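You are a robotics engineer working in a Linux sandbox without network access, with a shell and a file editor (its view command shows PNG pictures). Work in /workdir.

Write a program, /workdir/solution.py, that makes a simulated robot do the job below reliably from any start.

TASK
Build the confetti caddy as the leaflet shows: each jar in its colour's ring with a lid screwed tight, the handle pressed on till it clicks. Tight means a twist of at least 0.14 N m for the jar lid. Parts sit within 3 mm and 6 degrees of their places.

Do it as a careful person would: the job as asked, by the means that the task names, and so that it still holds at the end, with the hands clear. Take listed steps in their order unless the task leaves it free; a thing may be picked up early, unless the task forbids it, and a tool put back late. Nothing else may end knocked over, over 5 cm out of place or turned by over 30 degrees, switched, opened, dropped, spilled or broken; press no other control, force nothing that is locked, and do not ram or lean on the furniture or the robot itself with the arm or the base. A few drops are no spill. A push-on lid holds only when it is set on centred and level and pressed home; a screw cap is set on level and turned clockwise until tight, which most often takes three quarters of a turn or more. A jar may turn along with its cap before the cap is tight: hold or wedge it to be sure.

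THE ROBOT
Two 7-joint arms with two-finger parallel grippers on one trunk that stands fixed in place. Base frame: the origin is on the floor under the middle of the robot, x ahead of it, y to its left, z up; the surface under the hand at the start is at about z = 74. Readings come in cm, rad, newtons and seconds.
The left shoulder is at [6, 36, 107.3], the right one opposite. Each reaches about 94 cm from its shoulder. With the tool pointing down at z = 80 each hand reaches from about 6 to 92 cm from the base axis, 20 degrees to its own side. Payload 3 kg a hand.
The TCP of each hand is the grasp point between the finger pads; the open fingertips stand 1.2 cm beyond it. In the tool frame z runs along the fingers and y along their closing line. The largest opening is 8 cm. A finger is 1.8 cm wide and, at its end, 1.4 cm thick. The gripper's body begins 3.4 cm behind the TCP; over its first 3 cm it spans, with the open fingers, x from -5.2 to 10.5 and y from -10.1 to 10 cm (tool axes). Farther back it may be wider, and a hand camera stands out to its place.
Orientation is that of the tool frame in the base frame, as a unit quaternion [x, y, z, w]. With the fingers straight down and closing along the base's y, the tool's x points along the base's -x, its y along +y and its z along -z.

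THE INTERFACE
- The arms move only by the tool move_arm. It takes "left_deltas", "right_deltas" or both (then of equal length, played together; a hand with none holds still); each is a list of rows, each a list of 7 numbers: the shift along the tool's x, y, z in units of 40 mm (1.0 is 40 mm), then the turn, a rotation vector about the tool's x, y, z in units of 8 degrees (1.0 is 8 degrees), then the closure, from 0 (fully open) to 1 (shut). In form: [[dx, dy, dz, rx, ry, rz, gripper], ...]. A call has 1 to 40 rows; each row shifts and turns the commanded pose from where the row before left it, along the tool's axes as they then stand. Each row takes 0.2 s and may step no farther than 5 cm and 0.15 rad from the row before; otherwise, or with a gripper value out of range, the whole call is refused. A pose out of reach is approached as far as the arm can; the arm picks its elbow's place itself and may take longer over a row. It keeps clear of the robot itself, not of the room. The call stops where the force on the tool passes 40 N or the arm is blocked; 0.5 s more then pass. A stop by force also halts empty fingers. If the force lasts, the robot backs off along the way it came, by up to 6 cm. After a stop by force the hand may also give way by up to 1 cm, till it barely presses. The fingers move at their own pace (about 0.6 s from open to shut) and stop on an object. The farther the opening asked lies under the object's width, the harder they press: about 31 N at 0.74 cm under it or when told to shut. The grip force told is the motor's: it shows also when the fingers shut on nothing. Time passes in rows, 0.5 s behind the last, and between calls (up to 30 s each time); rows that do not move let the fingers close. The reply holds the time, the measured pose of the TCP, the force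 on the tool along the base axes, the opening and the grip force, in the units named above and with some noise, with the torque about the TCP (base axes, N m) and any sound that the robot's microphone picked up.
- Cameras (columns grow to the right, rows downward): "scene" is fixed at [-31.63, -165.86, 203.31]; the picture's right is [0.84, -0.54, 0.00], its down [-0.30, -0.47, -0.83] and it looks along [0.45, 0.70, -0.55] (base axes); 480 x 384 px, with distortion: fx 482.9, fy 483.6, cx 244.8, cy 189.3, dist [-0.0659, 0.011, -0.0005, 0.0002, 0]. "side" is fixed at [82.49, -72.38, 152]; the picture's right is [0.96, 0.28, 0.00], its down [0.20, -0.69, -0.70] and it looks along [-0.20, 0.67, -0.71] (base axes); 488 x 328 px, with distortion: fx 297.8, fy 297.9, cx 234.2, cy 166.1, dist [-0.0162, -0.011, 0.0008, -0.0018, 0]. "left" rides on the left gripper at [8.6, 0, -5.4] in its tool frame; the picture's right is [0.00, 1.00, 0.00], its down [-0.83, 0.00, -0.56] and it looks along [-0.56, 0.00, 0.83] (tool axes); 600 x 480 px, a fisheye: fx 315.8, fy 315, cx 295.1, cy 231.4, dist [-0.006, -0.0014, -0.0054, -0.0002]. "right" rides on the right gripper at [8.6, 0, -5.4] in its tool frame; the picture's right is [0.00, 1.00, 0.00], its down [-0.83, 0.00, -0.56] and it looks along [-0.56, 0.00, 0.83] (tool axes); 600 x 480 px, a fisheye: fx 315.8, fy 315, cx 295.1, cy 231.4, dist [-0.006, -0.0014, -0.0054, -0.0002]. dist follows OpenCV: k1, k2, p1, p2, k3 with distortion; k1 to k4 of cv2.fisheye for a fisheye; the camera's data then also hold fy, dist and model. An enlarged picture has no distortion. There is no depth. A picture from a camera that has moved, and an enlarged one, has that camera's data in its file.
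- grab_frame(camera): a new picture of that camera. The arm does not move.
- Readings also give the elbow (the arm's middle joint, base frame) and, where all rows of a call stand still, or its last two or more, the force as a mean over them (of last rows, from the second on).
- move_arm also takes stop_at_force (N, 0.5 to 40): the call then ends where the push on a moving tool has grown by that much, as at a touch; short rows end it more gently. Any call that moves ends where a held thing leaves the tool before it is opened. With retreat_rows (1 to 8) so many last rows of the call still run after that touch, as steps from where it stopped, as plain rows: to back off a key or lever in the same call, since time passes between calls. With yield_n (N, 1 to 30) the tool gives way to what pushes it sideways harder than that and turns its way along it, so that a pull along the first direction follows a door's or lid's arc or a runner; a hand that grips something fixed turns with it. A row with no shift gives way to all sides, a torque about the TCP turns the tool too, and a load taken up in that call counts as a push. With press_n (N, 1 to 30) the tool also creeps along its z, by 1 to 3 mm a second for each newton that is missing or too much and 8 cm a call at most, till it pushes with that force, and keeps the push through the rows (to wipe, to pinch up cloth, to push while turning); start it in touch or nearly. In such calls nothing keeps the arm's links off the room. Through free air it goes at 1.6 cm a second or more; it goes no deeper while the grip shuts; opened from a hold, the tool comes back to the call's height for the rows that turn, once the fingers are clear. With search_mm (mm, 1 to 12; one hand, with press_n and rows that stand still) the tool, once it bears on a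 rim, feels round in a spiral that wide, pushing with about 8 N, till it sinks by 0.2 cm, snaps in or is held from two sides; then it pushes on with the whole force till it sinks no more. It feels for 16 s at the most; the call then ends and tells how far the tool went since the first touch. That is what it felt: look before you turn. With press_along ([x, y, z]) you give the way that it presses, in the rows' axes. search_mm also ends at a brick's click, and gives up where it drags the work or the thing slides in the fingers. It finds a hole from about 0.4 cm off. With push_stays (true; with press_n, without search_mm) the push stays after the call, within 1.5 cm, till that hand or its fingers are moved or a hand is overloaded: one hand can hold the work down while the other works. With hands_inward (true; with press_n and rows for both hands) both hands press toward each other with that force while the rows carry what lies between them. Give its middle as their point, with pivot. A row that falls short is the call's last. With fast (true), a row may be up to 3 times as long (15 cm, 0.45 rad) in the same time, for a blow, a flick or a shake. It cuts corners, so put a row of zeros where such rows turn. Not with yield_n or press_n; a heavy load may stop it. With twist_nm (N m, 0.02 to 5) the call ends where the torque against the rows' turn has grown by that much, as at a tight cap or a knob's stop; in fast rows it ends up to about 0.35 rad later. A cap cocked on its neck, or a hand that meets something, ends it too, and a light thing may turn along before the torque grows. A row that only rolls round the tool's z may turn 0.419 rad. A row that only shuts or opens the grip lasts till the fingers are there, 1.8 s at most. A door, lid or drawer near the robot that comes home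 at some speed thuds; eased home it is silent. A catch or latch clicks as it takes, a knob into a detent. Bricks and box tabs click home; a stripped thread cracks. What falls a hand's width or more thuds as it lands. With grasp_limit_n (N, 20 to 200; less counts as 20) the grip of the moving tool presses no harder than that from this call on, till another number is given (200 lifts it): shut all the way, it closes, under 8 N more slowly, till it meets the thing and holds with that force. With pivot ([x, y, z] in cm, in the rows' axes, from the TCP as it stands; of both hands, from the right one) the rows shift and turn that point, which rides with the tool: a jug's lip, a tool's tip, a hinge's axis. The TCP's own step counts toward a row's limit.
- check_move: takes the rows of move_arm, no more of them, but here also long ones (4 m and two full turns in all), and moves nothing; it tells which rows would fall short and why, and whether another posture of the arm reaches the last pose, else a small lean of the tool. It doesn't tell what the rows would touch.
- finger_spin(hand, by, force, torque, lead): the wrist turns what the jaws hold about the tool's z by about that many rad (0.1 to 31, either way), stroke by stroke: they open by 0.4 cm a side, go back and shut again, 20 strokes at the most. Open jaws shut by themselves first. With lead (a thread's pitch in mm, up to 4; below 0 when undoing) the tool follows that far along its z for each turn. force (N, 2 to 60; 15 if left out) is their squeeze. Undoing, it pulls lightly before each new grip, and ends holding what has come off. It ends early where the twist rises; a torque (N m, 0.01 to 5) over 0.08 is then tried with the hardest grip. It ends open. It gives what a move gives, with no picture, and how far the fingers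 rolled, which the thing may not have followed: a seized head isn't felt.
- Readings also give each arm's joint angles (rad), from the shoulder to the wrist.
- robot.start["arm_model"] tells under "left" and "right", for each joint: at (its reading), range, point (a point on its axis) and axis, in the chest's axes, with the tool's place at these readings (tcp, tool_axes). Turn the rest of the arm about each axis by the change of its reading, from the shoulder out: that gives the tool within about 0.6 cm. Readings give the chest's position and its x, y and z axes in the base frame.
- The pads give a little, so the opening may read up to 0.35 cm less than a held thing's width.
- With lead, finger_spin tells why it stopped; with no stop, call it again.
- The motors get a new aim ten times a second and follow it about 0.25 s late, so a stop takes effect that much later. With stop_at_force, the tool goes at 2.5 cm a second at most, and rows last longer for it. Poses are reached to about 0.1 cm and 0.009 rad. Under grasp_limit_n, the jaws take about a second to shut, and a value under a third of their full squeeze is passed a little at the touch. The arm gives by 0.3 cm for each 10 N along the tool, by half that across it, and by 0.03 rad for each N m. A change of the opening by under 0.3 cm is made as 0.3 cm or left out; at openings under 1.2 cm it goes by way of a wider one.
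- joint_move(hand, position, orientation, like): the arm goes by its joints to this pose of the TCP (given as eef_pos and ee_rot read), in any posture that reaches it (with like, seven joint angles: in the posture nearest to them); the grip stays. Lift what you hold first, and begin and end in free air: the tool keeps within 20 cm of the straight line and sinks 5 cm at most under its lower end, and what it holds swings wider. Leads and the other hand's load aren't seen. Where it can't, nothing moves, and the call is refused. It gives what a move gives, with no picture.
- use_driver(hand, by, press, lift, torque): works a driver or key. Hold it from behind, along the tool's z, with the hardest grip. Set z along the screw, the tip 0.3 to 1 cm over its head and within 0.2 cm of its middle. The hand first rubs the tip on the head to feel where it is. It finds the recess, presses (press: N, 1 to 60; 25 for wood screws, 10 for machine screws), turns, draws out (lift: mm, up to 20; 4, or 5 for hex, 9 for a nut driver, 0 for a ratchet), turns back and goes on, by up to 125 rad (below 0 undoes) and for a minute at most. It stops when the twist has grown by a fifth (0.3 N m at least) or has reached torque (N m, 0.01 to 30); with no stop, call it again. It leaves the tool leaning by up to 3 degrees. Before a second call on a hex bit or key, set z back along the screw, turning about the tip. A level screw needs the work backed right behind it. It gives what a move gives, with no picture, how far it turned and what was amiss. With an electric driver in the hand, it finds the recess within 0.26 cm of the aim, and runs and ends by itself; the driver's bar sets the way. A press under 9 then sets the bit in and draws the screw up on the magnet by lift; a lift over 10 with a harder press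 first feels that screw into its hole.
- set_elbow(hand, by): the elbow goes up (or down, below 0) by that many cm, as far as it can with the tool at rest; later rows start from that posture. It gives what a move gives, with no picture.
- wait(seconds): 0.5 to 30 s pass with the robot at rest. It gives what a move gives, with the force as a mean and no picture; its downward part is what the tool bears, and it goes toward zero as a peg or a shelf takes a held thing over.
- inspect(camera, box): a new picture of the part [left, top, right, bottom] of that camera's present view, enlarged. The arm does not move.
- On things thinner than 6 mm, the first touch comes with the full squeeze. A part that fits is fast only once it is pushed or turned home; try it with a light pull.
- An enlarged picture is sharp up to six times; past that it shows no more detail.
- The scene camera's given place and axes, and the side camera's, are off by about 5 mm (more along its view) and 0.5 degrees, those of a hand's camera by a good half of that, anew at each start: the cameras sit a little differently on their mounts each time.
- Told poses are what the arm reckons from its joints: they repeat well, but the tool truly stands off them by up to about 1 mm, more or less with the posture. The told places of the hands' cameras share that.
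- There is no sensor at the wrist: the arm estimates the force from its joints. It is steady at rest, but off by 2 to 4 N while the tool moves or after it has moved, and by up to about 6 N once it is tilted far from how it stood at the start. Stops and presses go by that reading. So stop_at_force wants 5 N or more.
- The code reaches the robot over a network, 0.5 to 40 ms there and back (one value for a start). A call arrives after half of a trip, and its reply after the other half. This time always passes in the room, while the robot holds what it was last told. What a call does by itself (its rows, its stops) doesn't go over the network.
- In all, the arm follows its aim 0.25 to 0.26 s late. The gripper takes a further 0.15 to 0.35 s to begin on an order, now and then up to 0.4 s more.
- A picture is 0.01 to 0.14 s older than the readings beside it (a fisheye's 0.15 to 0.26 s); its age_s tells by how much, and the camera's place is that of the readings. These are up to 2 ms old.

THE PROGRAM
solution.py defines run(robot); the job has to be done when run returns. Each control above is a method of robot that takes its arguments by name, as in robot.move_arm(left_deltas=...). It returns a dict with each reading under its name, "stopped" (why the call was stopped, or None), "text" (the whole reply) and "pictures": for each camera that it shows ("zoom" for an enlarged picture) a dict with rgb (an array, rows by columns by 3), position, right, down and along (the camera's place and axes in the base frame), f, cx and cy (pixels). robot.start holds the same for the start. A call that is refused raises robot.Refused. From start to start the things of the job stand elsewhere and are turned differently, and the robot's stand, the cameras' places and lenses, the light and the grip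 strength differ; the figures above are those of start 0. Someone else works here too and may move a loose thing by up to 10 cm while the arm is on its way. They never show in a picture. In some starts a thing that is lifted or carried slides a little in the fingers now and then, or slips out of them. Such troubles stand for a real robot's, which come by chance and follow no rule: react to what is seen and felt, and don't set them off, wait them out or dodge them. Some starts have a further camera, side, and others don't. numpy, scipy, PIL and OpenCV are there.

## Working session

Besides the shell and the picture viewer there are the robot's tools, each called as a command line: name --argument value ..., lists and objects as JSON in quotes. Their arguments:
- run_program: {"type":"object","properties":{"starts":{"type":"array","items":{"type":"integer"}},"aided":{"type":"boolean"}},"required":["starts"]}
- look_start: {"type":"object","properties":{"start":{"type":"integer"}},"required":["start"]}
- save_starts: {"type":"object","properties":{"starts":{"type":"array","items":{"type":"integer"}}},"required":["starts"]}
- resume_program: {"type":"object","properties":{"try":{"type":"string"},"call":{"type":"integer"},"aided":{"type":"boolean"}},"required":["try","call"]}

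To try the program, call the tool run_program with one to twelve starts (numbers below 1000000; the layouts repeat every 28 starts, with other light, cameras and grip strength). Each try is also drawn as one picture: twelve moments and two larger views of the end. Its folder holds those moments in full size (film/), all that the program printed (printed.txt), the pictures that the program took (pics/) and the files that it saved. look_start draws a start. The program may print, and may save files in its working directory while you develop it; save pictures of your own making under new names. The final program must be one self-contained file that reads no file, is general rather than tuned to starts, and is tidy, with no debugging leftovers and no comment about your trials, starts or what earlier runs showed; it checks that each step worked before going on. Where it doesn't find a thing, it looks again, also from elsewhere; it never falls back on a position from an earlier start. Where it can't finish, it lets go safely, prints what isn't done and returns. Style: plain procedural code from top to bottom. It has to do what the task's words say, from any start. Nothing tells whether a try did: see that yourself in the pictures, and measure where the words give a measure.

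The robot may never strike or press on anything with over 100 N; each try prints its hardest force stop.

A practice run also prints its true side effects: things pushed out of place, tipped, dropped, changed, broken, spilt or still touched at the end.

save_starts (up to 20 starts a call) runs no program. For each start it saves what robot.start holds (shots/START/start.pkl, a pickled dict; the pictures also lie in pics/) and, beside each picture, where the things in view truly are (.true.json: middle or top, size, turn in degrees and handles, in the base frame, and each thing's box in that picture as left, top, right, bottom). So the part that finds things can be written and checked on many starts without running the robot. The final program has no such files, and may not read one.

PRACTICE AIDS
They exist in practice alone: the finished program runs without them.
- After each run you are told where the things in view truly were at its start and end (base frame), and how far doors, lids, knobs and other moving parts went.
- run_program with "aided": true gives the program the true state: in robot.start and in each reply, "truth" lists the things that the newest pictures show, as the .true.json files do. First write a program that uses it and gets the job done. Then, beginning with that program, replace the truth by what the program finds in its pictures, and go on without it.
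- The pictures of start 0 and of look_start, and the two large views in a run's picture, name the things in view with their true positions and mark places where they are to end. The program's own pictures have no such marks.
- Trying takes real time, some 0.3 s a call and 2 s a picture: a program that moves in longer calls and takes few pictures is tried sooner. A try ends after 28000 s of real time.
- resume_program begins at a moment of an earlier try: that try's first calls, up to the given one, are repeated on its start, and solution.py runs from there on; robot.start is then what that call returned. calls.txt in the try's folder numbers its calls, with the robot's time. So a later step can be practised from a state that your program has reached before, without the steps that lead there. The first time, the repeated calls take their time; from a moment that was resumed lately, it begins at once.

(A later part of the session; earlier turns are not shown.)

```bash
cd /workdir && ls && wc -l src/*.py && cat mk.sh && cat src/00_head.py src/10_vision.py
```

```text
__pycache__
exp
mk.sh
pics
runs
shots
solution.py
src
start0
tmp
  149 src/00_head.py
  270 src/10_vision.py
  188 src/20_find.py
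  124 src/30_arms.py
  187 src/40_plan.py
   97 src/50_survey.py
  249 src/60_handle.py
  169 src/70_job.py
   45 src/90_debug.py
 1478 total
#!/bin/bash
# mk.sh: practice build; mk.sh final: build without the logging
if [ "$1" = final ]; then cat src/[0-7]*.py | grep -v '#dbg$' > solution.py; else cat src/*.py > solution.py; fi
python -m py_compile solution.py && wc -l solution.py
"""Builds the confetti caddy: pillars, well plate, jars, lids, scoop, pen and handle, in the leaflet's order.

Lengths are in cm, angles in rad unless a name or comment says degrees. A pose is (position, rotation matrix);
a turned part's z axis points to its upper end.
"""
import contextlib
import functools
import itertools

import cv2
import numpy as np
from scipy.optimize import least_squares, linear_sum_assignment
from scipy.spatial.transform import Rotation

HANDS = ('left', 'right')
SIDE = {'left': 1, 'right': -1}
OTHER = {'left': 'right', 'right': 'left'}
UP = np.array([0., 0., 1.])
LEVEL = np.eye(3)
DOWN = np.diag([-1., 1., -1.])
SHOULDERS = {'left': np.array([6, 36, 107.3]), 'right': np.array([6, -36, 107.3])}
PARKED = {hand: (np.array([60., 54 * SIDE[hand], 99]), DOWN) for hand in HANDS}
CAMERA_PLACE = np.array([8.6, 0, -5.4])
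CAMERA_AXES = np.array([[0, 1, 0], [-.827, 0, -.562], [-.562, 0, .827]])

TABLE, MAT_TOP, BASE_TOP, POST_TOP = 74., 74.8, 76.6, 84.
SLABS = {'mat': (16.5, 43.5, MAT_TOP), 'base': (6.25, 12.5, BASE_TOP), 'rack': (1.5, 10.5, 76.), 'stand': (1.5, 5, 77.)}
PILLAR_HOLES = [(4.5, -9.8), (4.5, 9.8), (-4.5, -10.7), (-4.5, 10.7)]
TOOL_HOLES = {'pen': (0, -10.6), 'scoop': (0, 10.6)}
RINGS = {'pink': (3.4, 6.2), 'blue': (3.4, 0), 'green': (3.4, -6.2),
         'white': (-3.4, 6.2), 'gold': (-3.4, 0), 'silver': (-3.4, -6.2)}

# What the cameras see of each turned part: (radius, height) from its lower end to its upper end.
LOOKS = {name: np.array(profile, float) for name, profile in {
    'pillar': [(0, -2.4), (.25, -2.4), (.39, -2.15), (.39, -1.5), (.8, -1.5), (.8, 1.5), (.39, 1.5), (.39, 2.15),
               (.25, 2.4), (0, 2.4)],
    'jar': [(0, -4.28), (1.87, -4.28), (1.9, -3.16), (1.91, 1.44), (1.8, 3.1), (1.37, 3.54), (1.37, 4.13), (0, 4.13)],
    'closed jar': [(0, -4.28), (1.87, -4.28), (1.9, -3.16), (1.91, 1.44), (1.8, 3.1), (1.69, 3.5), (1.6, 4.8), (0, 4.8)],
    'lid': [(0, -.68), (1.69, -.68), (1.6, .62), (0, .62)],
    'scoop': [(0, -5.2), (.55, -5.2), (.55, 2), (1.05, 2.9), (1.05, 5.2), (.92, 5.2), (.92, 3), (0, 3)],
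    'pen': [(0, -5.6), (.58, -5.6), (.58, 3.9), (.5, 3.9), (.1, 5.6), (0, 5.6)],
    'handle': [(0, -2), (.42, -2), (.42, -4), (1.18, -4), (1.18, -2.1), (.85, -1.5), (.85, 1.4), (1.58, 2.1),
               (1.58, 3.5), (1.1, 4), (0, 4)]}.items()}

# Weakens changes of brightness against changes of colour, so that shadows count for less.
SHADELESS = (np.eye(3) - .6 / 3).astype(np.float32)
# Tints (see tint) as they differ from that of the base's wood, and which of them each kind of part shows.
TINTS = {'mat': (-.3, .49), 'table': (-.11, .15), 'wood': (.03, -.08), 'white': (-.17, .35), 'gold': (.08, -1.15),
         'pink': (.22, .52), 'blue': (-.5, .9), 'green': (-.7, -.1), 'orange': (.55, -1.3), 'purple': (.6, 1.3)}
LENGTHS = {'pillar': 4.8, 'jar': 8.8, 'closed jar': 9.2, 'lid': 1.4, 'scoop': 10.4, 'pen': 11.2, 'handle': 8.2}

# The room that each part takes, as cylinders: (radius, from height, to height).
BULK = {'pillar': [(.8, -1.5, 1.5), (.39, -2.4, 2.4)], 'jar': [(1.9, -4.4, 3.1), (1.7, 3.1, 3.3), (1.5, 3.3, 4.4)],
        'closed jar': [(1.9, -4.4, 3.1), (1.7, 3.1, 4.85)],
        'lid': [(1.7, -.7, .7)], 'scoop': [(.55, -5.2, 2.4), (1.05, 2.9, 5.2)], 'pen': [(.58, -5.6, 5.6)],
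        'handle': [(1.18, -4, -2), (.85, -2, 1.8), (1.58, 2, 3.6), (1.2, 3.6, 4)], 'plate': [(1.1, 0, 2.2)]}
# Where each part can be gripped: (height of the pads' middle, width, steepest slant in degrees, cost).
BODY_GRIPS = [(1.5, 3.8, 135, 2), (-1, 3.8, 135, 2), (-3, 3.8, 135, 3), (-3.8, 3.8, 135, 4)]
GRIPS = {'pillar': [(.85, 1.6, 30, 0), (.4, 1.6, 135, .3)],
         'jar': [(4.35, 3, 7.5, 0), (4.5, 3, 22.5, .1), (4.7, 3, 52.5, .3), *BODY_GRIPS],
         'closed jar': [(4.65, 3.4, 7.5, 0), (4.85, 3.4, 22.5, .3), (5, 3.4, 52.5, 1), *BODY_GRIPS],
         'lid': [(.5, 3.4, 7.5, 0), (.7, 3.4, 22.5, .3), (.85, 3.4, 30, 1)],
         'scoop': [(4.2, 2.1, 112.5, 0)], 'pen': [(3, 1.16, 112.5, 0), (3.6, 1.16, 45, .5)],
         'handle': [(2.9, 3.16, 135, 0), (0, 1.7, 135, .5), (-3, 2.36, 135, 1.5)],
         'plate': [(1.3, 2.2, 7.5, 0), (1.55, 2.2, 30, .2)]}
LYING = {'pillar': 90, 'jar': 90, 'closed jar': 90, 'handle': 86, 'scoop': 86, 'pen': 90}
AROUND = np.arange(24) * np.pi / 12
OPENING = 1.2
REGRASP = 4
LID_ON_JAR = 4.15

# The seats, in the leaflet's order: (what fits, place on the base, height of the seated part, depth, what marks it).
SEATS = {**{f'pillar {i + 1}': ('pillar', place, 78.1, .9, 'pin hole') for i, place in enumerate(PILLAR_HOLES)},
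         'well plate': ('plate', (0, 0), 80.2, 4.4, 'post'),
         **{f'{colour} jar': ('jar', place, 81., 3.7, 'ring') for colour, place in RINGS.items()},
         **{f'{colour} lid': ('lid', place, 85.5, .7, 'jar') for colour, place in RINGS.items()},
         'scoop': ('scoop', TOOL_HOLES['scoop'], 80.8, 4.6, 'tool hole'),
         'pen': ('pen', TOOL_HOLES['pen'], 81.2, 4.6, 'tool hole'),
         'handle': ('handle', (0, 0), 86.4, 1.6, 'post')}
MARK_HEIGHTS = {'pin hole': 0, 'ring': 3.6, 'tool hole': 3.6, 'jar': 4.4}

mounts = {hand: np.zeros(6) for hand in HANDS}
readings = {}
scene = {}
stock = [('scoop', ('orange',)), ('pen', ('purple', 'pink')), ('jar', ('pink',)), ('jar', ('blue',)), ('jar', ('green',)),
         ('jar', ('gold', 'wood')), *[('jar', ('white',))] * 2, *[('lid', ('white',))] * 6, ('handle', ('wood',)),
         *[('pillar', ('wood',))] * 4]
parts = []
loads = {}
closures = {hand: 0. for hand in HANDS}


class Trouble(Exception):
    """Something is not as it should be; the job goes on after a new look at everything."""


# ---------------------------------------------------------------- geometry

def unit(v):
    return v / (np.linalg.norm(v, axis=-1, keepdims=True) + 1e-12)


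def turn(vector):
    return Rotation.from_rotvec(vector).as_matrix()


def compose(a, b):
    return a[0] + a[1] @ b[0], a[1] @ b[1]


def invert(pose):
    return -pose[1].T @ pose[0], pose[1].T


def heading(angle):
    return np.array([np.cos(angle), np.sin(angle), 0])


def tipped(tilt, bearing):
    """The rotation that leans the upward axis by tilt toward a bearing."""
    return turn(tilt * np.cross(UP, heading(bearing)))


def swing(start, end):
    """The shortest turn from one direction to another, as a rotation vector."""
    return unit(np.cross(start, end)) * np.arccos(np.clip(start @ end, -1, 1))


def tilt_of(pose):
    return np.arccos(np.clip(pose[1][2, 2], -1, 1))


def hand_boxes(width):
    """The gripper as boxes (lowest corner, highest corner) in the tool frame; the first six are the fingers."""
    fingers = [(.9, 1.4, -.65, 1.15), (1, 2, -1.6, -.65), (1.05, 2.6, -3.4, -1.6)]
    boxes = [[(-x, min(s * width / 2, s * (width / 2 + thick)), low), (x, max(s * width / 2, s * (width / 2 + thick)), high)]
             for x, thick, low, high in fingers for s in (-1, 1)]
    boxes += [[(-1.6, -10.3, -4.8), (1.6, 10.3, -3.4)], [(-2, -10.3, -11.3), (2, 10.3, -4.8)],
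              [(-5.2, -1.6, -10.5), (-2, 1.6, -4.3)], [(7.3, -1.5, -8.3), (10.7, 1.5, -4.5)],
              [(2, -1, -10), (7.5, 1, -6.5)]]
    return np.array(boxes, float)


def box_points(low, high, spacing):
    axes = [np.linspace(a, b, int((b - a) / spacing) + 2) for a, b in zip(low, high)]
    points = np.stack(np.meshgrid(*axes), -1).reshape(-1, 3)
    return points[((points == low) | (points == high)).any(1)]


# ---------------------------------------------------------------- pictures and model edges

def make_view(picture, hand, width):
    """A hand camera's picture with its geometry; what the gripper hides is blanked."""
    view = dict(hand=hand, told_eye=np.array(picture['position'], float), rgb=picture['rgb'].astype(np.float32),
                told_axes=np.array([picture[k] for k in ('right', 'down', 'along')], float),
                f=(picture['f'], picture.get('fy', picture['f'])), middle=(picture['cx'], picture['cy']),
                fisheye=picture['dist'].tolist() if picture.get('model') == 'fisheye' else None, floor=0, fields={})
    apply_mount(view)
    hidden = (picture['rgb'].max(2) == 0).astype(np.uint8) * bool(view['fisheye'])
    hidden = cv2.dilate(cv2.morphologyEx(hidden, cv2.MORPH_OPEN, np.ones((9, 9))), np.ones((9, 9)))
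    palm = [[(-1.6, y, -4.8), (1.6, y + 2, -3.4)] for y in range(-10, 10, 2)]
    for low, high in [*hand_boxes(width)[:6], *np.array(palm)]:
        corners = view['told_eye'] + (box_points(low, high, 9) - CAMERA_PLACE) @ CAMERA_AXES.T @ view['told_axes']
        cover(hidden, view, corners)
    view['smooth'] = cv2.GaussianBlur(view['rgb'], (0, 0), .7 if view['fisheye'] else 1.2)
    view['smooth'][hidden > 0] = np.nan
    return view


def cover(mask, view, points):
    cv2.fillConvexPoly(mask, cv2.convexHull(np.clip(project(view, points), -2e4, 2e4).astype(np.int32)), 1)


def apply_mount(view):
    """Corrects the told camera pose by the measured error of the camera's mount."""
    error = mounts[view['hand']]
    view['eye'] = view['told_eye'] + error[:3] @ view['told_axes']
    view['axes'] = turn(error[3:]).T @ view['told_axes']


def project(view, points):
    q = (points - view['eye']).astype(np.float32) @ view['axes'].T.astype(np.float32)
    x, y, z = q[..., 0], q[..., 1], q[..., 2]
    if view['fisheye']:
        k1, k2, k3, k4 = view['fisheye']
        r = np.sqrt(x * x + y * y) + 1e-6
        t = np.minimum(np.arctan2(r, z), 1.3)
        s = t * t
        scale = t * (1 + s * (k1 + s * (k2 + s * (k3 + s * k4)))) / r
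    else:
        scale = 1 / np.maximum(z, .01)
    return np.stack([x * scale * view['f'][0] + view['middle'][0], y * scale * view['f'][1] + view['middle'][1]], -1)


def sample(image, pixels, outside=np.nan):
    flat = pixels.reshape(-1, 2).astype(np.float32)
    padded = np.resize(flat, (len(flat) // 1000 + 1, 1000, 2))
    values = cv2.remap(image, padded, None, cv2.INTER_LINEAR, borderValue=(outside,) * 4)
    return values.reshape(-1, *image.shape[2:])[:len(flat)].reshape(*pixels.shape[:-1], *image.shape[2:])


def circle_edges(x, y, z, radius, count=24):
    a = np.arange(count) * 2 * np.pi / count
    out = np.stack([np.cos(a), np.sin(a), 0 * a], 1)
    return np.hstack([[x, y, z] + radius * out, np.cross(UP, out)])


def rectangle_edges(half_x, half_y, z):
    along_y = [[s * half_x, y, z, 0, 1, 0] for s in (-1, 1) for y in np.linspace(-.9, .9, 16) * half_y]
    along_x = [[x, s * half_y, z, 1, 0, 0] for s in (-1, 1) for x in np.linspace(-.8, .8, 8) * half_x]
    return np.array(along_y + along_x, float)


HOLE_EDGES = ([circle_edges(x, y, 0, .42) for x, y in PILLAR_HOLES]
              + [circle_edges(x, y, 0, .65) for x, y in TOOL_HOLES.values()])
FLAT_EDGES = {name: rectangle_edges(x, y, 0) for name, (x, y, _) in SLABS.items()}
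FLAT_EDGES['base'] = np.vstack([FLAT_EDGES['base'], *HOLE_EDGES])
FLAT_EDGES['ring'] = np.vstack([circle_edges(0, 0, 0, 2.04), circle_edges(0, 0, 0, 2.75)])
FLAT_EDGES['plate'] = np.vstack([FLAT_EDGES['ring'] + [x, y, 0, 0, 0, 0] for x, y in RINGS.values()])
FLAT_EDGES['pin hole'], FLAT_EDGES['tool hole'] = circle_edges(0, 0, 0, .42), circle_edges(0, 0, 0, .71)


@functools.cache
def surface(kind):
    """Points on a part, in its own frame."""
    points = [circle_edges(0, 0, z, radius, 16)[:, :3] for radius, low, high in BULK[kind]
              for z in np.linspace(low, high, int((high - low) / .5) + 2)]
    return np.vstack(points + [box_points((-6.25, -12.5, -.6), (6.25, 12.5, 0), 1.5)] * (kind == 'plate'))


def radius_at(profile, heights):
    outer = profile[np.argmin(profile[:, 1]):np.argmax(profile[:, 1]) + 2]
    return np.interp(heights, np.maximum.accumulate(outer[:, 1]) + np.arange(len(outer)) * 1e-6, outer[:, 0], 0, 0)


def turned_edges(kind, eye, spacing):
    """The outline and the sharp rims that an eye sees of a turned shape, as points and tangents."""
    profile = LOOKS[kind]
    far, bearing = np.hypot(eye[0], eye[1]) + 1e-6, np.arctan2(eye[1], eye[0])
    steps = np.diff(profile, axis=0)
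    normals = unit(steps[:, ::-1] * [1, -1])
    facing = lambda i, j, a: normals[i, 0] * (far * np.cos(a) - profile[j, 0]) + normals[i, 1] * (eye[2] - profile[j, 1]) > 0
    found = []
    for i, ((r, h), step, (out, up)) in enumerate(zip(profile, steps, normals)):
        length = np.linalg.norm(step)
        cosine = (r * out - up * (eye[2] - h)) / (out * far) if out > .01 else 2
        if abs(cosine) < 1:
            count = int(length * np.hypot(far, (eye[2] - h) * .5) / np.hypot(far, eye[2] - h) / spacing + .5)
            found += [[r + step[0] * t, h + step[1] * t, side * np.arccos(cosine), step[0] / length, step[1] / length, 0]
                      for t in (np.arange(count) + .5) / max(count, 1) for side in (-1, 1)]
        if i and r > 0:
            a = np.linspace(-np.pi, np.pi, max(8, int(2 * np.pi * r / spacing)), endpoint=False) + .1
            before, after = facing(i - 1, i, a), facing(i, i, a)
            convex = steps[i - 1, 0] * step[1] - steps[i - 1, 1] * step[0] > 0
            crease = before & after & ('jar' in kind or normals[i - 1] @ normals[i] < .3)
            found += [[r, h, x, 0, 0, 1] for x in a[crease | (convex & (before != after))]]
    r, h, a, t_out, t_up, t_round = np.array(found).T[..., None]
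    out = np.hstack([np.cos(a + bearing), np.sin(a + bearing), 0 * a])
    points = r * out + h * UP
    ray = points[:, None] + unit(eye - points)[:, None] * np.geomspace(.15, 9, 24)[:, None]
    inside = np.hypot(ray[..., 0], ray[..., 1]) < radius_at(profile, ray[..., 2]) - .03
    return np.hstack([points, t_out * out + t_up * UP + t_round * np.cross(UP, out)])[~inside.any(1)]


def edges(kind, pose, view, spacing=.25):
    """The edges of a part that a view should show; what is sunk into a hole is left out."""
    p, R = pose
    local = FLAT_EDGES[kind] if kind in FLAT_EDGES else turned_edges(kind, (view['eye'] - p) @ R, spacing)
    points, tangents = p + local[:, :3] @ R.T, local[:, 3:] @ R.T
    shown = points[:, 2] > min(view['floor'], p[2]) - .3
    return points[shown], tangents[shown]


def edge_offsets(view, points, tangents, span):
    """How far the nearest strong edge of the picture lies from each model edge, in which direction, and its weight."""
    across = unit(np.cross(points - view['eye'], tangents))
    pixel = np.linalg.norm(points - view['eye'], axis=1) / view['f'][0]
    reach = np.maximum(span, 2.5 * pixel)
    t = np.linspace(-1, 1, 33)
    line = points[:, None] + (reach[:, None] * t)[..., None] * across[:, None]
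    step = (np.maximum(pixel, span / 16)[:, None] * across)[:, None]
    slide = (np.maximum(1.5 * pixel, .05)[:, None] * tangents)[:, None]
    read = lambda shift: sample(view['smooth'], project(view, line + shift))
    change = np.linalg.norm(sum(read(k * slide + step) - read(k * slide - step) for k in (-1, 0, 1)) @ SHADELESS, axis=2) / 3
    change = np.where(np.isfinite(change).all(1, keepdims=True), change, 0)
    peak = (change[:, 1:-1] >= change[:, :-2]) & (change[:, 1:-1] > change[:, 2:])
    merit = peak * np.sqrt(change[:, 1:-1]) * (1 - .5 * t[1:-1] ** 2)
    i, n = merit.argmax(1) + 1, np.arange(len(points))
    a, b, c = change[n, i - 1], change[n, i], change[n, i + 1]
    offset = reach * (t[i] + np.clip((a - c) / (2 * np.minimum(a - 2 * b + c, -1e-6)), -.5, .5) / 16)
    faint = 3 + .06 * np.nan_to_num(read(0)[n, i]).mean(1)
    weight = (merit.max(1) > 0) * b ** 2 / (b ** 2 + faint ** 2) / (1 + (2 * offset / reach) ** 2) ** 2
    return offset, across, weight / (8 * np.hypot(.5 * pixel, .02) ** 2)


def fit(kind, pose, views, freedom, span=.4, frame=LEVEL):
    """Fits a pose to the pictures. freedom: the expected error in shift and turn along the frame's axes."""
    p, R = pose
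    basis = np.kron(np.eye(2), frame) * freedom
    state = np.zeros(6)
    for reach in [span, span, *np.geomspace(span, .1, 7)]:
        normal, target = np.eye(6), -state
        for view in views:
            points, tangents = edges(kind, (p, R), view)
            offset, across, weight = edge_offsets(view, points, tangents, reach)
            rows = np.hstack([across, np.cross(points - p, across)]) @ basis
            normal, target = normal + (rows.T * weight) @ rows, target + (rows.T * weight) @ offset
        state = state + np.linalg.solve(normal, target)
        change = basis @ state
        p, R = pose[0] + change[:3], turn(change[3:]) @ pose[1]
    return p, R


def edge_field(view, blur):
    """The direction of the picture's edges as a doubled angle; its length is near 1 on a clear edge."""
    blur = round(max(blur, 1.) * 2) / 2
    if blur not in view['fields']:
        smooth = cv2.GaussianBlur(np.log(view['rgb'] + 10) @ SHADELESS, (0, 0), blur)
        gx, gy = (cv2.Sobel(smooth, -1, *order, scale=blur / 8) for order in ((1, 0), (0, 1)))
        xx, yy, xy = (gx * gx).sum(2), (gy * gy).sum(2), (gx * gy).sum(2)
        field = np.dstack([xx - yy, 2 * xy]) / (xx + yy + .03 ** 2)[..., None]
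        view['fields'][blur] = field * np.isfinite(view['smooth'][..., :1])
    return view['fields'][blur]


def edge_scores(view, kind, R, centres, blur):
    """How well the picture's edges match the part at each of some neighbouring places (1 at best)."""
    middle = centres.mean(0)
    points, tangents = edges(kind, (middle, R), view, .3 + 1.5 * blur)
    du, dv = unit(project(view, points + .1 * tangents) - project(view, points)).T
    field = edge_field(view, blur * view['f'][0] / np.linalg.norm(middle - view['eye']))
    found = sample(field, project(view, centres[:, None] + (points - middle)), 0)
    return (found[..., 0] @ (dv * dv - du * du) - found[..., 1] @ (2 * du * dv)) / len(points)


def share_seen(kind, pose, view):
    return np.isfinite(sample(view['smooth'], project(view, edges(kind, pose, view)[0]))[:, 0]).mean()


def match(kind, pose, views):
    """How well the edges of a part at this pose show in the pictures: near 0 by chance, 1 at best."""
    total = sum(edge_scores(view, kind, pose[1], pose[0][None], .07)[0] for view in views)
    return total / max(sum(share_seen(kind, pose, view) for view in views), .4 * min(len(views), 3), .4)


def flat_grid(middle, half_x, half_y, step):
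    xs, ys = (np.arange(-int(half / step), int(half / step) + 1) * step for half in (half_x, half_y))
    return middle + np.stack(np.broadcast_arrays(xs[:, None], ys, 0), -1)


def lock_on(kind, pose, views, reach, step=.12, turns=(LEVEL,), frame=LEVEL):
    """Shifts a pose along a frame's x and y, by reach at most, and turns it to where its edges match the pictures best."""
    centres = pose[0] + flat_grid(0, reach, reach, step).reshape(-1, 3) @ frame.T
    scores = np.array([sum(edge_scores(view, kind, R @ pose[1], centres, step) for view in views) for R in turns])
    which, where = np.unravel_index(scores.argmax(), scores.shape)
    return centres[where], turns[which] @ pose[1]


def tint(rgb):
    """Colour without brightness: log(red / green) and log(blue / green)."""
    logs = np.log(rgb + 3)
    return logs[..., ::2] - logs[..., 1:2]


def middle_value(values):
    """The median over the first axis, leaving out what is not seen."""
    ordered, count = np.sort(values, 0), np.isfinite(values).sum(0, keepdims=True)
    return np.take_along_axis(ordered, count // 2, 0)[0]


def find_slab(name, views, middle, half_x, half_y, yaws):
    """Finds the blue mat on the wooden table, or a wooden slab on the mat, by its size."""
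    size_x, size_y, top = SLABS[name]
    step, best = .25, (-np.inf, None)
    for yaw in yaws:
        places = flat_grid(0, half_x + 3, half_y + 3, step) @ turn(UP * yaw).T + [*middle[:2], top]
        colours = [tint(sample(view['smooth'], project(view, places))) for view in views]
        warmth = middle_value(np.array([c[..., 0] - c[..., 1] for c in colours]))
        neutral = np.nanpercentile(warmth, [10, 90]).mean()
        warm = np.nan_to_num(np.clip((warmth - neutral) * 4, -1, 1)) * (-1 if name == 'mat' else 1)
        sizes = [(int(2 * (size_y + m) / step) | 1, int(2 * (size_x + m) / step) | 1) for m in (-1.5, 0, 1.5)]
        core, slab, around = (cv2.boxFilter(warm, -1, size, normalize=False, borderType=cv2.BORDER_CONSTANT) for size in sizes)
        areas = np.diff(np.prod(sizes, 1))
        score = ((slab - core) / areas[0] - (around - slab) / areas[1]) / 2
        if score.max() > best[0]:
            best = score.max(), (places.reshape(-1, 3)[score.argmax()], turn(UP * yaw))
    return best[1], best[0]


def calibrate(views, base):
    """Finds the base's pose and the mount errors of both hand cameras from views of the base's holes."""
    holes = np.array([(x, y, 0) for x, y in [*PILLAR_HOLES, *TOOL_HOLES.values()]], float)
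    sights = []
    for view in views:
        seen = np.isfinite(sample(view['smooth'], project(view, base[0] + holes @ base[1].T))[:, 0])
        if seen.sum() >= 4:
            pose = lock_on('base', base, [view], 2, .2, turn(np.arange(-.1, .11, .02)[:, None] * UP))
            pose = fit('base', pose, [view], [.5, .5, .5, .01, .01, .02], .35)
            if match('base', pose, [view]) > .6:
                sights.append((view, holes[seen], (pose[0] + holes[seen] @ pose[1].T - view['eye']) @ view['axes'].T))
    spread = np.array(([.3] * 3 + [.007] * 3) * 2 + [3, 3, .03, .1])

    def misfit(x):
        errors = [x / spread]
        for view, local, sight in sights:
            mount = x[6 * HANDS.index(view['hand']):][:6]
            places = base[0] + x[12:15] + local @ (turn(UP * x[15]) @ base[1]).T
            expected = ((places - view['told_eye']) @ view['told_axes'].T - mount[:3]) @ turn(mount[3:])
            errors.append(np.cross(unit(sight), expected).ravel() / (.12 if view['fisheye'] else .08))
        return np.concatenate(errors)

    x = least_squares(misfit, np.zeros(16), x_scale=spread, loss='soft_l1', f_scale=2).x
    mounts.update(left=x[:6], right=x[6:12])
    for view in views:
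        apply_mount(view)
    counts = [sum(view['hand'] == hand for view, _, _ in sights) for hand in HANDS]
    return (base[0] + x[12:15], turn(UP * x[15]) @ base[1]), min(counts)
```

```bash
cd /workdir && cat src/20_find.py src/30_arms.py
```

```text
# ---------------------------------------------------------------- finding the parts

def others(*skipped):
    return [part for part in parts if not any(part is other for other in skipped)]


def slabs(*skipped):
    """What lies flat on the table: (pose of the top's middle, half sizes)."""
    plates = [part for part in others(*skipped) if part['kind'] == 'plate']
    return [(scene[name], *SLABS[name][:2]) for name in SLABS if name in scene] + [(part['pose'], 6.25, 12.5) for part in plates]


def ground(points):
    """The height of the table, or of what lies flat on it, under some points."""
    return np.max([np.where((np.abs((points - p) @ R)[..., :2] < size).all(-1), p[2], TABLE) for (p, R), *size in slabs()], 0)


def part_in(name):
    return next((part for part in parts if part['seat'] == name), None)


def seat_for(name):
    _, place, height, depth, mark = SEATS[name]
    p, R = compose(scene['base'], (np.array([*place, height - BASE_TOP]), LEVEL))
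    return dict(name=name, pose=(p, R), depth=depth, mark=mark)


def resting(kind, places, R):
    """The middles of a part that rests at these places in this attitude."""
    axis = R[:, 2]
    rims = np.array([(radius, height) for radius, *ends in BULK[kind] for height in ends])
    lowest = rims @ [unit(axis[2] * axis - UP), axis]
    lowest = lowest[lowest[:, 2].argmin()]
    height = ground(places + lowest)
    if axis[2] > .99 and kind == 'pillar':
        height = height - .9 * (height > MAT_TOP + .5)
    if axis[2] > .99 and kind in TOOL_HOLES:
        height = np.minimum(height, MAT_TOP)
    return np.concatenate([places[..., :2], (height - lowest[2])[..., None]], -1)


def colour_map(view, colours):
    """1 where the picture has one of these colours, 0 elsewhere."""
    if 'colours' not in view['fields']:
        tints = tint(cv2.medianBlur(view['rgb'], 5)) - scene['wood'][view['hand']]
        view['fields']['colours'] = np.argmin([((tints - np.float32(t)) ** 2).sum(2) for t in TINTS.values()], 0)
    if colours not in view['fields']:
        shown = np.array([name in colours for name in TINTS], np.float32)
        view['fields'][colours] = shown[view['fields']['colours']] + 0 * view['smooth'][..., 0]
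    return view['fields'][colours]


def colour_share(colours, views, points):
    """The share of the views in which each point has one of these colours."""
    votes = np.array([sample(colour_map(view, colours), project(view, points)) for view in views])
    return np.nansum(votes, 0) / np.maximum(np.isfinite(votes).sum(0), min(len(views), 2))


def spine(kind, pose, count=5):
    return pose[0][..., None, :] + np.linspace(-.28, .28, count)[:, None] * LENGTHS[kind] * pose[1][:, 2]


def within(part, points, margin):
    x, y, z = np.moveaxis((points - part['pose'][0]) @ part['pose'][1], -1, 0)
    return np.any([(np.hypot(x, y) < radius + margin) & (low - margin < z) & (z < high + margin)
                   for radius, low, high in BULK[part['kind']]], 0)


def unobstructed(view, kind, point, *skipped):
    """A copy of a view of something at a point, in which the parts that may stand before it are blanked."""
    hidden, sight = np.zeros(view['smooth'].shape[:2], np.uint8), point - view['eye']
    floor = point[2] if kind in FLAT_EDGES else min(ground(point), point[2])
    for part in others(*skipped):
        p, R = part['pose']
        points = p + surface(part['kind']) @ R.T
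        points = points[(points[:, 2] > floor + .15) & (unit(points - view['eye']) @ view['axes'][2] > .3)]
        if len(points) and (kind in FLAT_EDGES or np.linalg.norm((p - view['eye'])[:2]) < np.linalg.norm(sight[:2]) + 1):
            cover(hidden, view, points)
    hidden = cv2.dilate(hidden, np.ones((5, 5)))
    return dict(view, smooth=np.where(hidden[..., None], np.nan, view['smooth']), floor=floor, fields={})


def best_views(views, point, count):
    """The nearest views that show a point."""
    showing = [view for view in views if np.isfinite(sample(view['smooth'], project(view, point))).all()]
    return sorted(showing, key=lambda view: np.linalg.norm(view['eye'] - point))[:count]


def search(kind, colours, views, attitudes, share):
    """Tries a kind of part all over the work surface; gives the poses that match the pictures, the best first."""
    mat = scene['mat']
    places = mat[0] + flat_grid(0, SLABS['mat'][0] + 11, SLABS['mat'][1] + 11, .3).reshape(-1, 3) @ mat[1].T
    middles = resting(kind, places, attitudes[0])
    free = colour_share(colours, views, middles) > share - .1
    for part in parts:
        free[free] = ~within(part, middles[free], .2)
    places, found = places[free], []
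    tiles = np.floor(places[:, :2] / 4) @ [1, 1000]
    for R in attitudes:
        middles = resting(kind, places, R)
        likely = colour_share(colours, views, spine(kind, (middles, R))).mean(1) > share
        for tile in np.unique(tiles[likely]):
            centres = middles[likely & (tiles == tile)]
            scores = sum(edge_scores(view, kind, R, centres, .15) for view in best_views(views, centres.mean(0), 4)) / 4
            found.append((np.max(scores), (centres[np.argmax(scores)], R)))
    kept = []
    for score, pose in sorted(found, key=lambda pair: -pair[0]):
        if score > .15 and sum(np.linalg.norm(pose[0] - other[0]) < 2 for other in kept) < 2:
            kept.append(pose)
    return kept


def settle(kind, pose, views):
    """Fits a resting part to the pictures; gives its pose and how well it matches."""
    upright = abs(pose[1][2, 2]) > .99
    pose = fit(kind, pose, views, [.4, .4, .05, 0, 0, 0] if upright else [.5, .5, .3, .15, .15, .15])
    return pose, match(kind, pose, views)


def attitudes_at(kind, degrees):
    bearings = np.radians(np.arange(0, 180 if (kind, degrees) == ('pillar', 90) else 360, 45 if kind == 'lid' else 15))
    return [tipped(np.radians(degrees), bearing) for bearing in (bearings if degrees % 180 else [0])]


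def find_parts(kind, colours, count, views):
    """Adds the parts of a kind that are not known yet, trying the likeliest attitudes first."""
    rounds = {'lid': [(0, 20), (90,)], 'handle': [(0, 87)], 'pillar': [(0,), (90, 75, 60)]}.get(kind, [(0,), (90, 78, 66, 54)])
    wanted = lambda: count - sum((part['kind'], part['colours']) == (kind, colours) for part in parts)
    seats = [seat_for(name)['pose'] for name in SEATS if SEATS[name][0] in kind and not part_in(name)]
    for tilts, share in itertools.product(rounds, (.65, .4)):
        if wanted():
            poses = [pose for tilt in tilts for pose in search(kind, colours, views, attitudes_at(kind, tilt), share)[:25]]
            poses += [pose for pose in seats if colour_share(colours, views, raised(pose, LENGTHS[kind] * .3)[0]) > share]
            fits = [settle(kind, pose, [dict(view, floor=ground(pose[0])) for view in best_views(views, pose[0], 4)]) for pose in poses]
            for pose, quality in sorted(fits, key=lambda pair: -pair[1] - .05 * (abs(pair[0][1][2, 2]) > .999)):
                overlaps = any(within(part, spine(kind, pose), .3).any() for part in parts)
                if not overlaps: LOG.append((kind, tilts, wanted(), pose, quality))  #dbg
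                if wanted() and quality > (.3 if share > .5 else .4) and not overlaps:
                    parts.append(dict(kind=kind, colours=colours, pose=pose, name=kind, seat=None))


def tints_at(views, points):
    return middle_value(np.vstack([tint(sample(view['smooth'], project(view, points))) for view in views]))


def find_plate(views):
    """Adds the loose well plate, found by its six rings; their colours tell which way round it lies."""
    step, (p, R) = .3, scene['mat']
    places = flat_grid(p + UP * (BASE_TOP - MAT_TOP), 27, 51, step)
    rings = np.zeros(places.shape[:2], np.float32)
    for tile in itertools.product(*([slice(i, i + 20) for i in range(0, n, 20)] for n in rings.shape)):
        centres = places[tile].reshape(-1, 3)
        for view in best_views(views, centres.mean(0), 4):
            rings[tile] += edge_scores(view, 'ring', LEVEL, centres, .15).reshape(rings[tile].shape)
    turns = turn(np.radians(np.arange(-90, 90, 2))[:, None] * UP)
    shifts = np.round(np.array(list(RINGS.values())) @ turns[:, :2, :2].transpose(0, 2, 1) / step).astype(int)
    scores = np.array([sum(np.roll(rings, -shift, (0, 1)) for shift in six) for six in shifts])
    which, *where = np.unravel_index(scores.argmax(), scores.shape)
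    views = best_views(views, places[tuple(where)], 5)
    p, R = fit('plate', (places[tuple(where)], turns[which]), views, [.4, .4, .1, .005, .005, .04])
    blue, gold = (tints_at(views, p + circle_edges(*RINGS[name], 0, 2.4)[:, :3] @ R.T)[1] for name in ('blue', 'gold'))
    LOG.append(('plate', match('plate', (p, R), views), blue, gold))  #dbg
    if match('plate', (p, R), views) > .35:
        parts.append(dict(kind='plate', colours=(), pose=(p, R if blue > gold else R * [-1, -1, 1]), name='plate', seat=None))


def label_shade(jar, views):
    """How much brighter a jar's label is than the confetti above it."""
    (p, R), shades = jar['pose'], []
    for view in best_views(views, p, 6):
        view, axis = unobstructed(view, 'jar', p, jar), R[:, 2]
        facing = unit(np.cross(axis, np.cross(view['eye'] - p, axis)))
        front = p + 1.9 * turn(np.linspace(-.7, .7, 7)[:, None] * axis) @ facing
        label, confetti = (sample(view['smooth'], project(view, front + np.linspace(*band, 9)[:, None, None] * axis))
                           for band in ((-1.5, 1.1), (1.8, 2.8)))
        shades.append(np.log(middle_value(label.sum(2)) / middle_value(confetti.sum(2))))
    return middle_value(np.concatenate(shades))


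def name_jars(views):
    """Names the jars by colour. Silver and white differ in their labels, so both are named only when both are known."""
    pale = [part for part in parts if 'jar' in part['kind'] and part['colours'] == ('white',)]
    loose = sorted((jar for jar in pale if not jar['seat']), key=lambda jar: label_shade(jar, views))
    for jar, name in zip(loose * (len(pale) == 2), [name for name in ('silver jar', 'white jar') if not part_in(name)]):
        jar['name'] = name
    for part in parts:
        if 'jar' in part['kind'] and part['colours'] != ('white',):
            part['name'] = part['colours'][0] + ' jar'
# ---------------------------------------------------------------- moving the arms

def tool_pose(hand):
    return np.array(readings[hand + '_eef_pos'], float), Rotation.from_quat(readings[hand + '_ee_rot']).as_matrix()


def pointing(yaw, tilt=0, bearing=0):
    """A tool orientation: straight down and rolled by yaw, then tilted so that the fingers point toward a bearing."""
    return tipped(-tilt, bearing) @ turn(UP * yaw) @ DOWN


def raised(pose, height):
    return pose[0] + UP * height, pose[1]


def posture(hand, p, R):
    """For tool poses: how far the arm is stretched, whether its wrist can take them, the wrist's place and the forearm's way."""
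    dot = lambda a, b: (a * b).sum(-1, keepdims=True)
    along, shoulder = R[..., 2], SHOULDERS[hand]
    outward = unit(p - 20.7 * along - shoulder)
    offset = -unit(outward - dot(outward, along) * along)
    for _ in range(8):
        wrist = p - 20.7 * along + 8.8 * offset
        stretch, way = np.linalg.norm(wrist - shoulder, axis=-1, keepdims=True), unit(wrist - shoulder)
        bend = np.arccos(np.clip((stretch ** 2 + 39.3 ** 2 - 32.7 ** 2) / (2 * stretch * 39.3), -1, 1)) + .21
        forearm = np.cos(bend) * way - np.sin(bend) * unit(UP - way[..., 2:] * way)
        offset = unit(offset - unit(forearm - dot(forearm, along) * along))
    roll = -SIDE[hand] * np.arctan2(dot(np.cross(offset, R[..., 0]), along), dot(offset, R[..., 0]))
    roll = (roll + 1.25 * np.pi) % (2 * np.pi) - np.pi
    easy = (np.abs(roll) < 2.65) & (dot(forearm, along) < .95) & (dot(offset, outward * [1, 1, 0]) < 0) & (stretch > 26)
    return stretch[..., 0], easy[..., 0], wrist, forearm


def tilt_and_yaw(hand, pose):
    """Splits an orientation into tilt and yaw; the yaw wraps round where the wrist's roll ends."""
    p, R = pose
    tilt = swing(-UP, R[:, 2])
    level = turn(-tilt) @ R
    middle = np.arctan2(*(p - SHOULDERS[hand])[1::-1]) - SIDE[hand] * np.pi / 4
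    return np.append(tilt, (np.arctan2(-level[1, 0], -level[0, 0]) - middle + np.pi) % (2 * np.pi) - np.pi + middle)


def line(hand, start, end, step=4.5):
    """The poses along a straight move that starts and ends gently."""
    a, b = tilt_and_yaw(hand, start), tilt_and_yaw(hand, end)
    steps = max(np.linalg.norm(end[0] - start[0]) / step, (np.linalg.norm((b - a)[:3]) + abs((b - a)[3])) / .14)
    count = int(1.25 * steps) + 1
    shares = np.cumsum(np.minimum(np.minimum(np.arange(count) + 1, count - np.arange(count)), max(count / 5, 1)))
    return [(start[0] + (end[0] - start[0]) * t, turn((a + (b - a) * t)[:3]) @ pointing((a + (b - a) * t)[3]))
            for t in shares / shares[-1]]


def rows_for(hand, path):
    poses = [tool_pose(hand), *path]
    steps = [compose(invert(a), b) for a, b in zip(poses, poses[1:])]
    return [[*(p / 4).tolist(), *(Rotation.from_matrix(R).as_rotvec(degrees=True) / 8).tolist(), closures[hand]]
            for p, R in steps]


def play(robot, paths, **options):
    """Takes the hands along their paths; tells why they were stopped, if they were."""
    count = max(len(path) for path in paths.values())
    rows = {hand: rows_for(hand, path + path[-1:] * (count - len(path))) for hand, path in paths.items()}
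    for first in range(0, count, 40):
        readings.update(robot.move_arm(**{hand + '_deltas': rows[hand][first:first + 40] for hand in rows}, **options))
        log_move(paths, options)  #dbg
        if readings['stopped']:
            break
    return readings['stopped']


def move(robot, **routes):
    """Moves the hands through free air by way of the given poses."""
    paths = {}
    for hand, route in routes.items():
        paths[hand] = []
        for start, end in zip([tool_pose(hand), *route], route):
            paths[hand] += line(hand, start, end) + [end]
    stopped = play(robot, paths)
    for hand, route in routes.items():
        p, R = compose(invert(route[-1]), tool_pose(hand))
        if stopped or np.linalg.norm(p) > 1.2 or Rotation.from_matrix(R).magnitude() > .08:
            raise Trouble(f'the {hand} arm did not get to its aim')


def raise_elbow(robot, hand):
    """Keeps the shoulder from drifting into a flipped posture, in which the arm cannot reach across."""
    if abs(readings[hand + '_joint angles'][2]) > .6:
        readings.update(robot.set_elbow(hand=hand, by=20))


def feel(robot, hand, end, force, step=.4):
    """Moves slowly toward a pose until the tool meets something; tells whether it did."""
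    return bool(play(robot, {hand: line(hand, tool_pose(hand), end, step)}, stop_at_force=force))


def press(robot, hand, force, path=None, **options):
    """Pushes straight down with a steady force, at rest or along a path."""
    pose = tool_pose(hand)
    return play(robot, {hand: path or [pose] * 8}, press_n=force, press_along=(-pose[1][2]).tolist(), **options)


def set_grip(robot, hand, width, **options):
    closures[hand] = float(np.clip(1 - width / 8, 0, 1))
    play(robot, {hand: [tool_pose(hand)]}, **options)
    return readings[hand + '_gripper_width']


def wide_view(robot, hand):
    return make_view(robot.grab_frame(camera=hand)['pictures'][hand], hand, readings[hand + '_gripper_width'])


def close_view(robot, hand, point, radius):
    """An enlarged picture of what lies within a radius of a point."""
    lens, (p, R) = robot.start['pictures'][hand], tool_pose(hand)
    camera = dict(eye=p + R @ CAMERA_PLACE, axes=CAMERA_AXES @ R.T, f=(lens['f'], lens['f']),
                  middle=(lens['cx'], lens['cy']), fisheye=lens['dist'].tolist())
    size = np.array(lens['rgb'].shape[1::-1])
    half = np.clip(lens['f'] * np.arctan(radius / np.linalg.norm(point - camera['eye'])), 50, size.min() / 2 - 5)
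    middle = np.clip(project(camera, point), half, size - half)
    box = [int(x) for x in (*(middle - half), *(middle + half))]
    return make_view(robot.inspect(camera=hand, box=box)['pictures']['zoom'], hand, readings[hand + '_gripper_width'])
```

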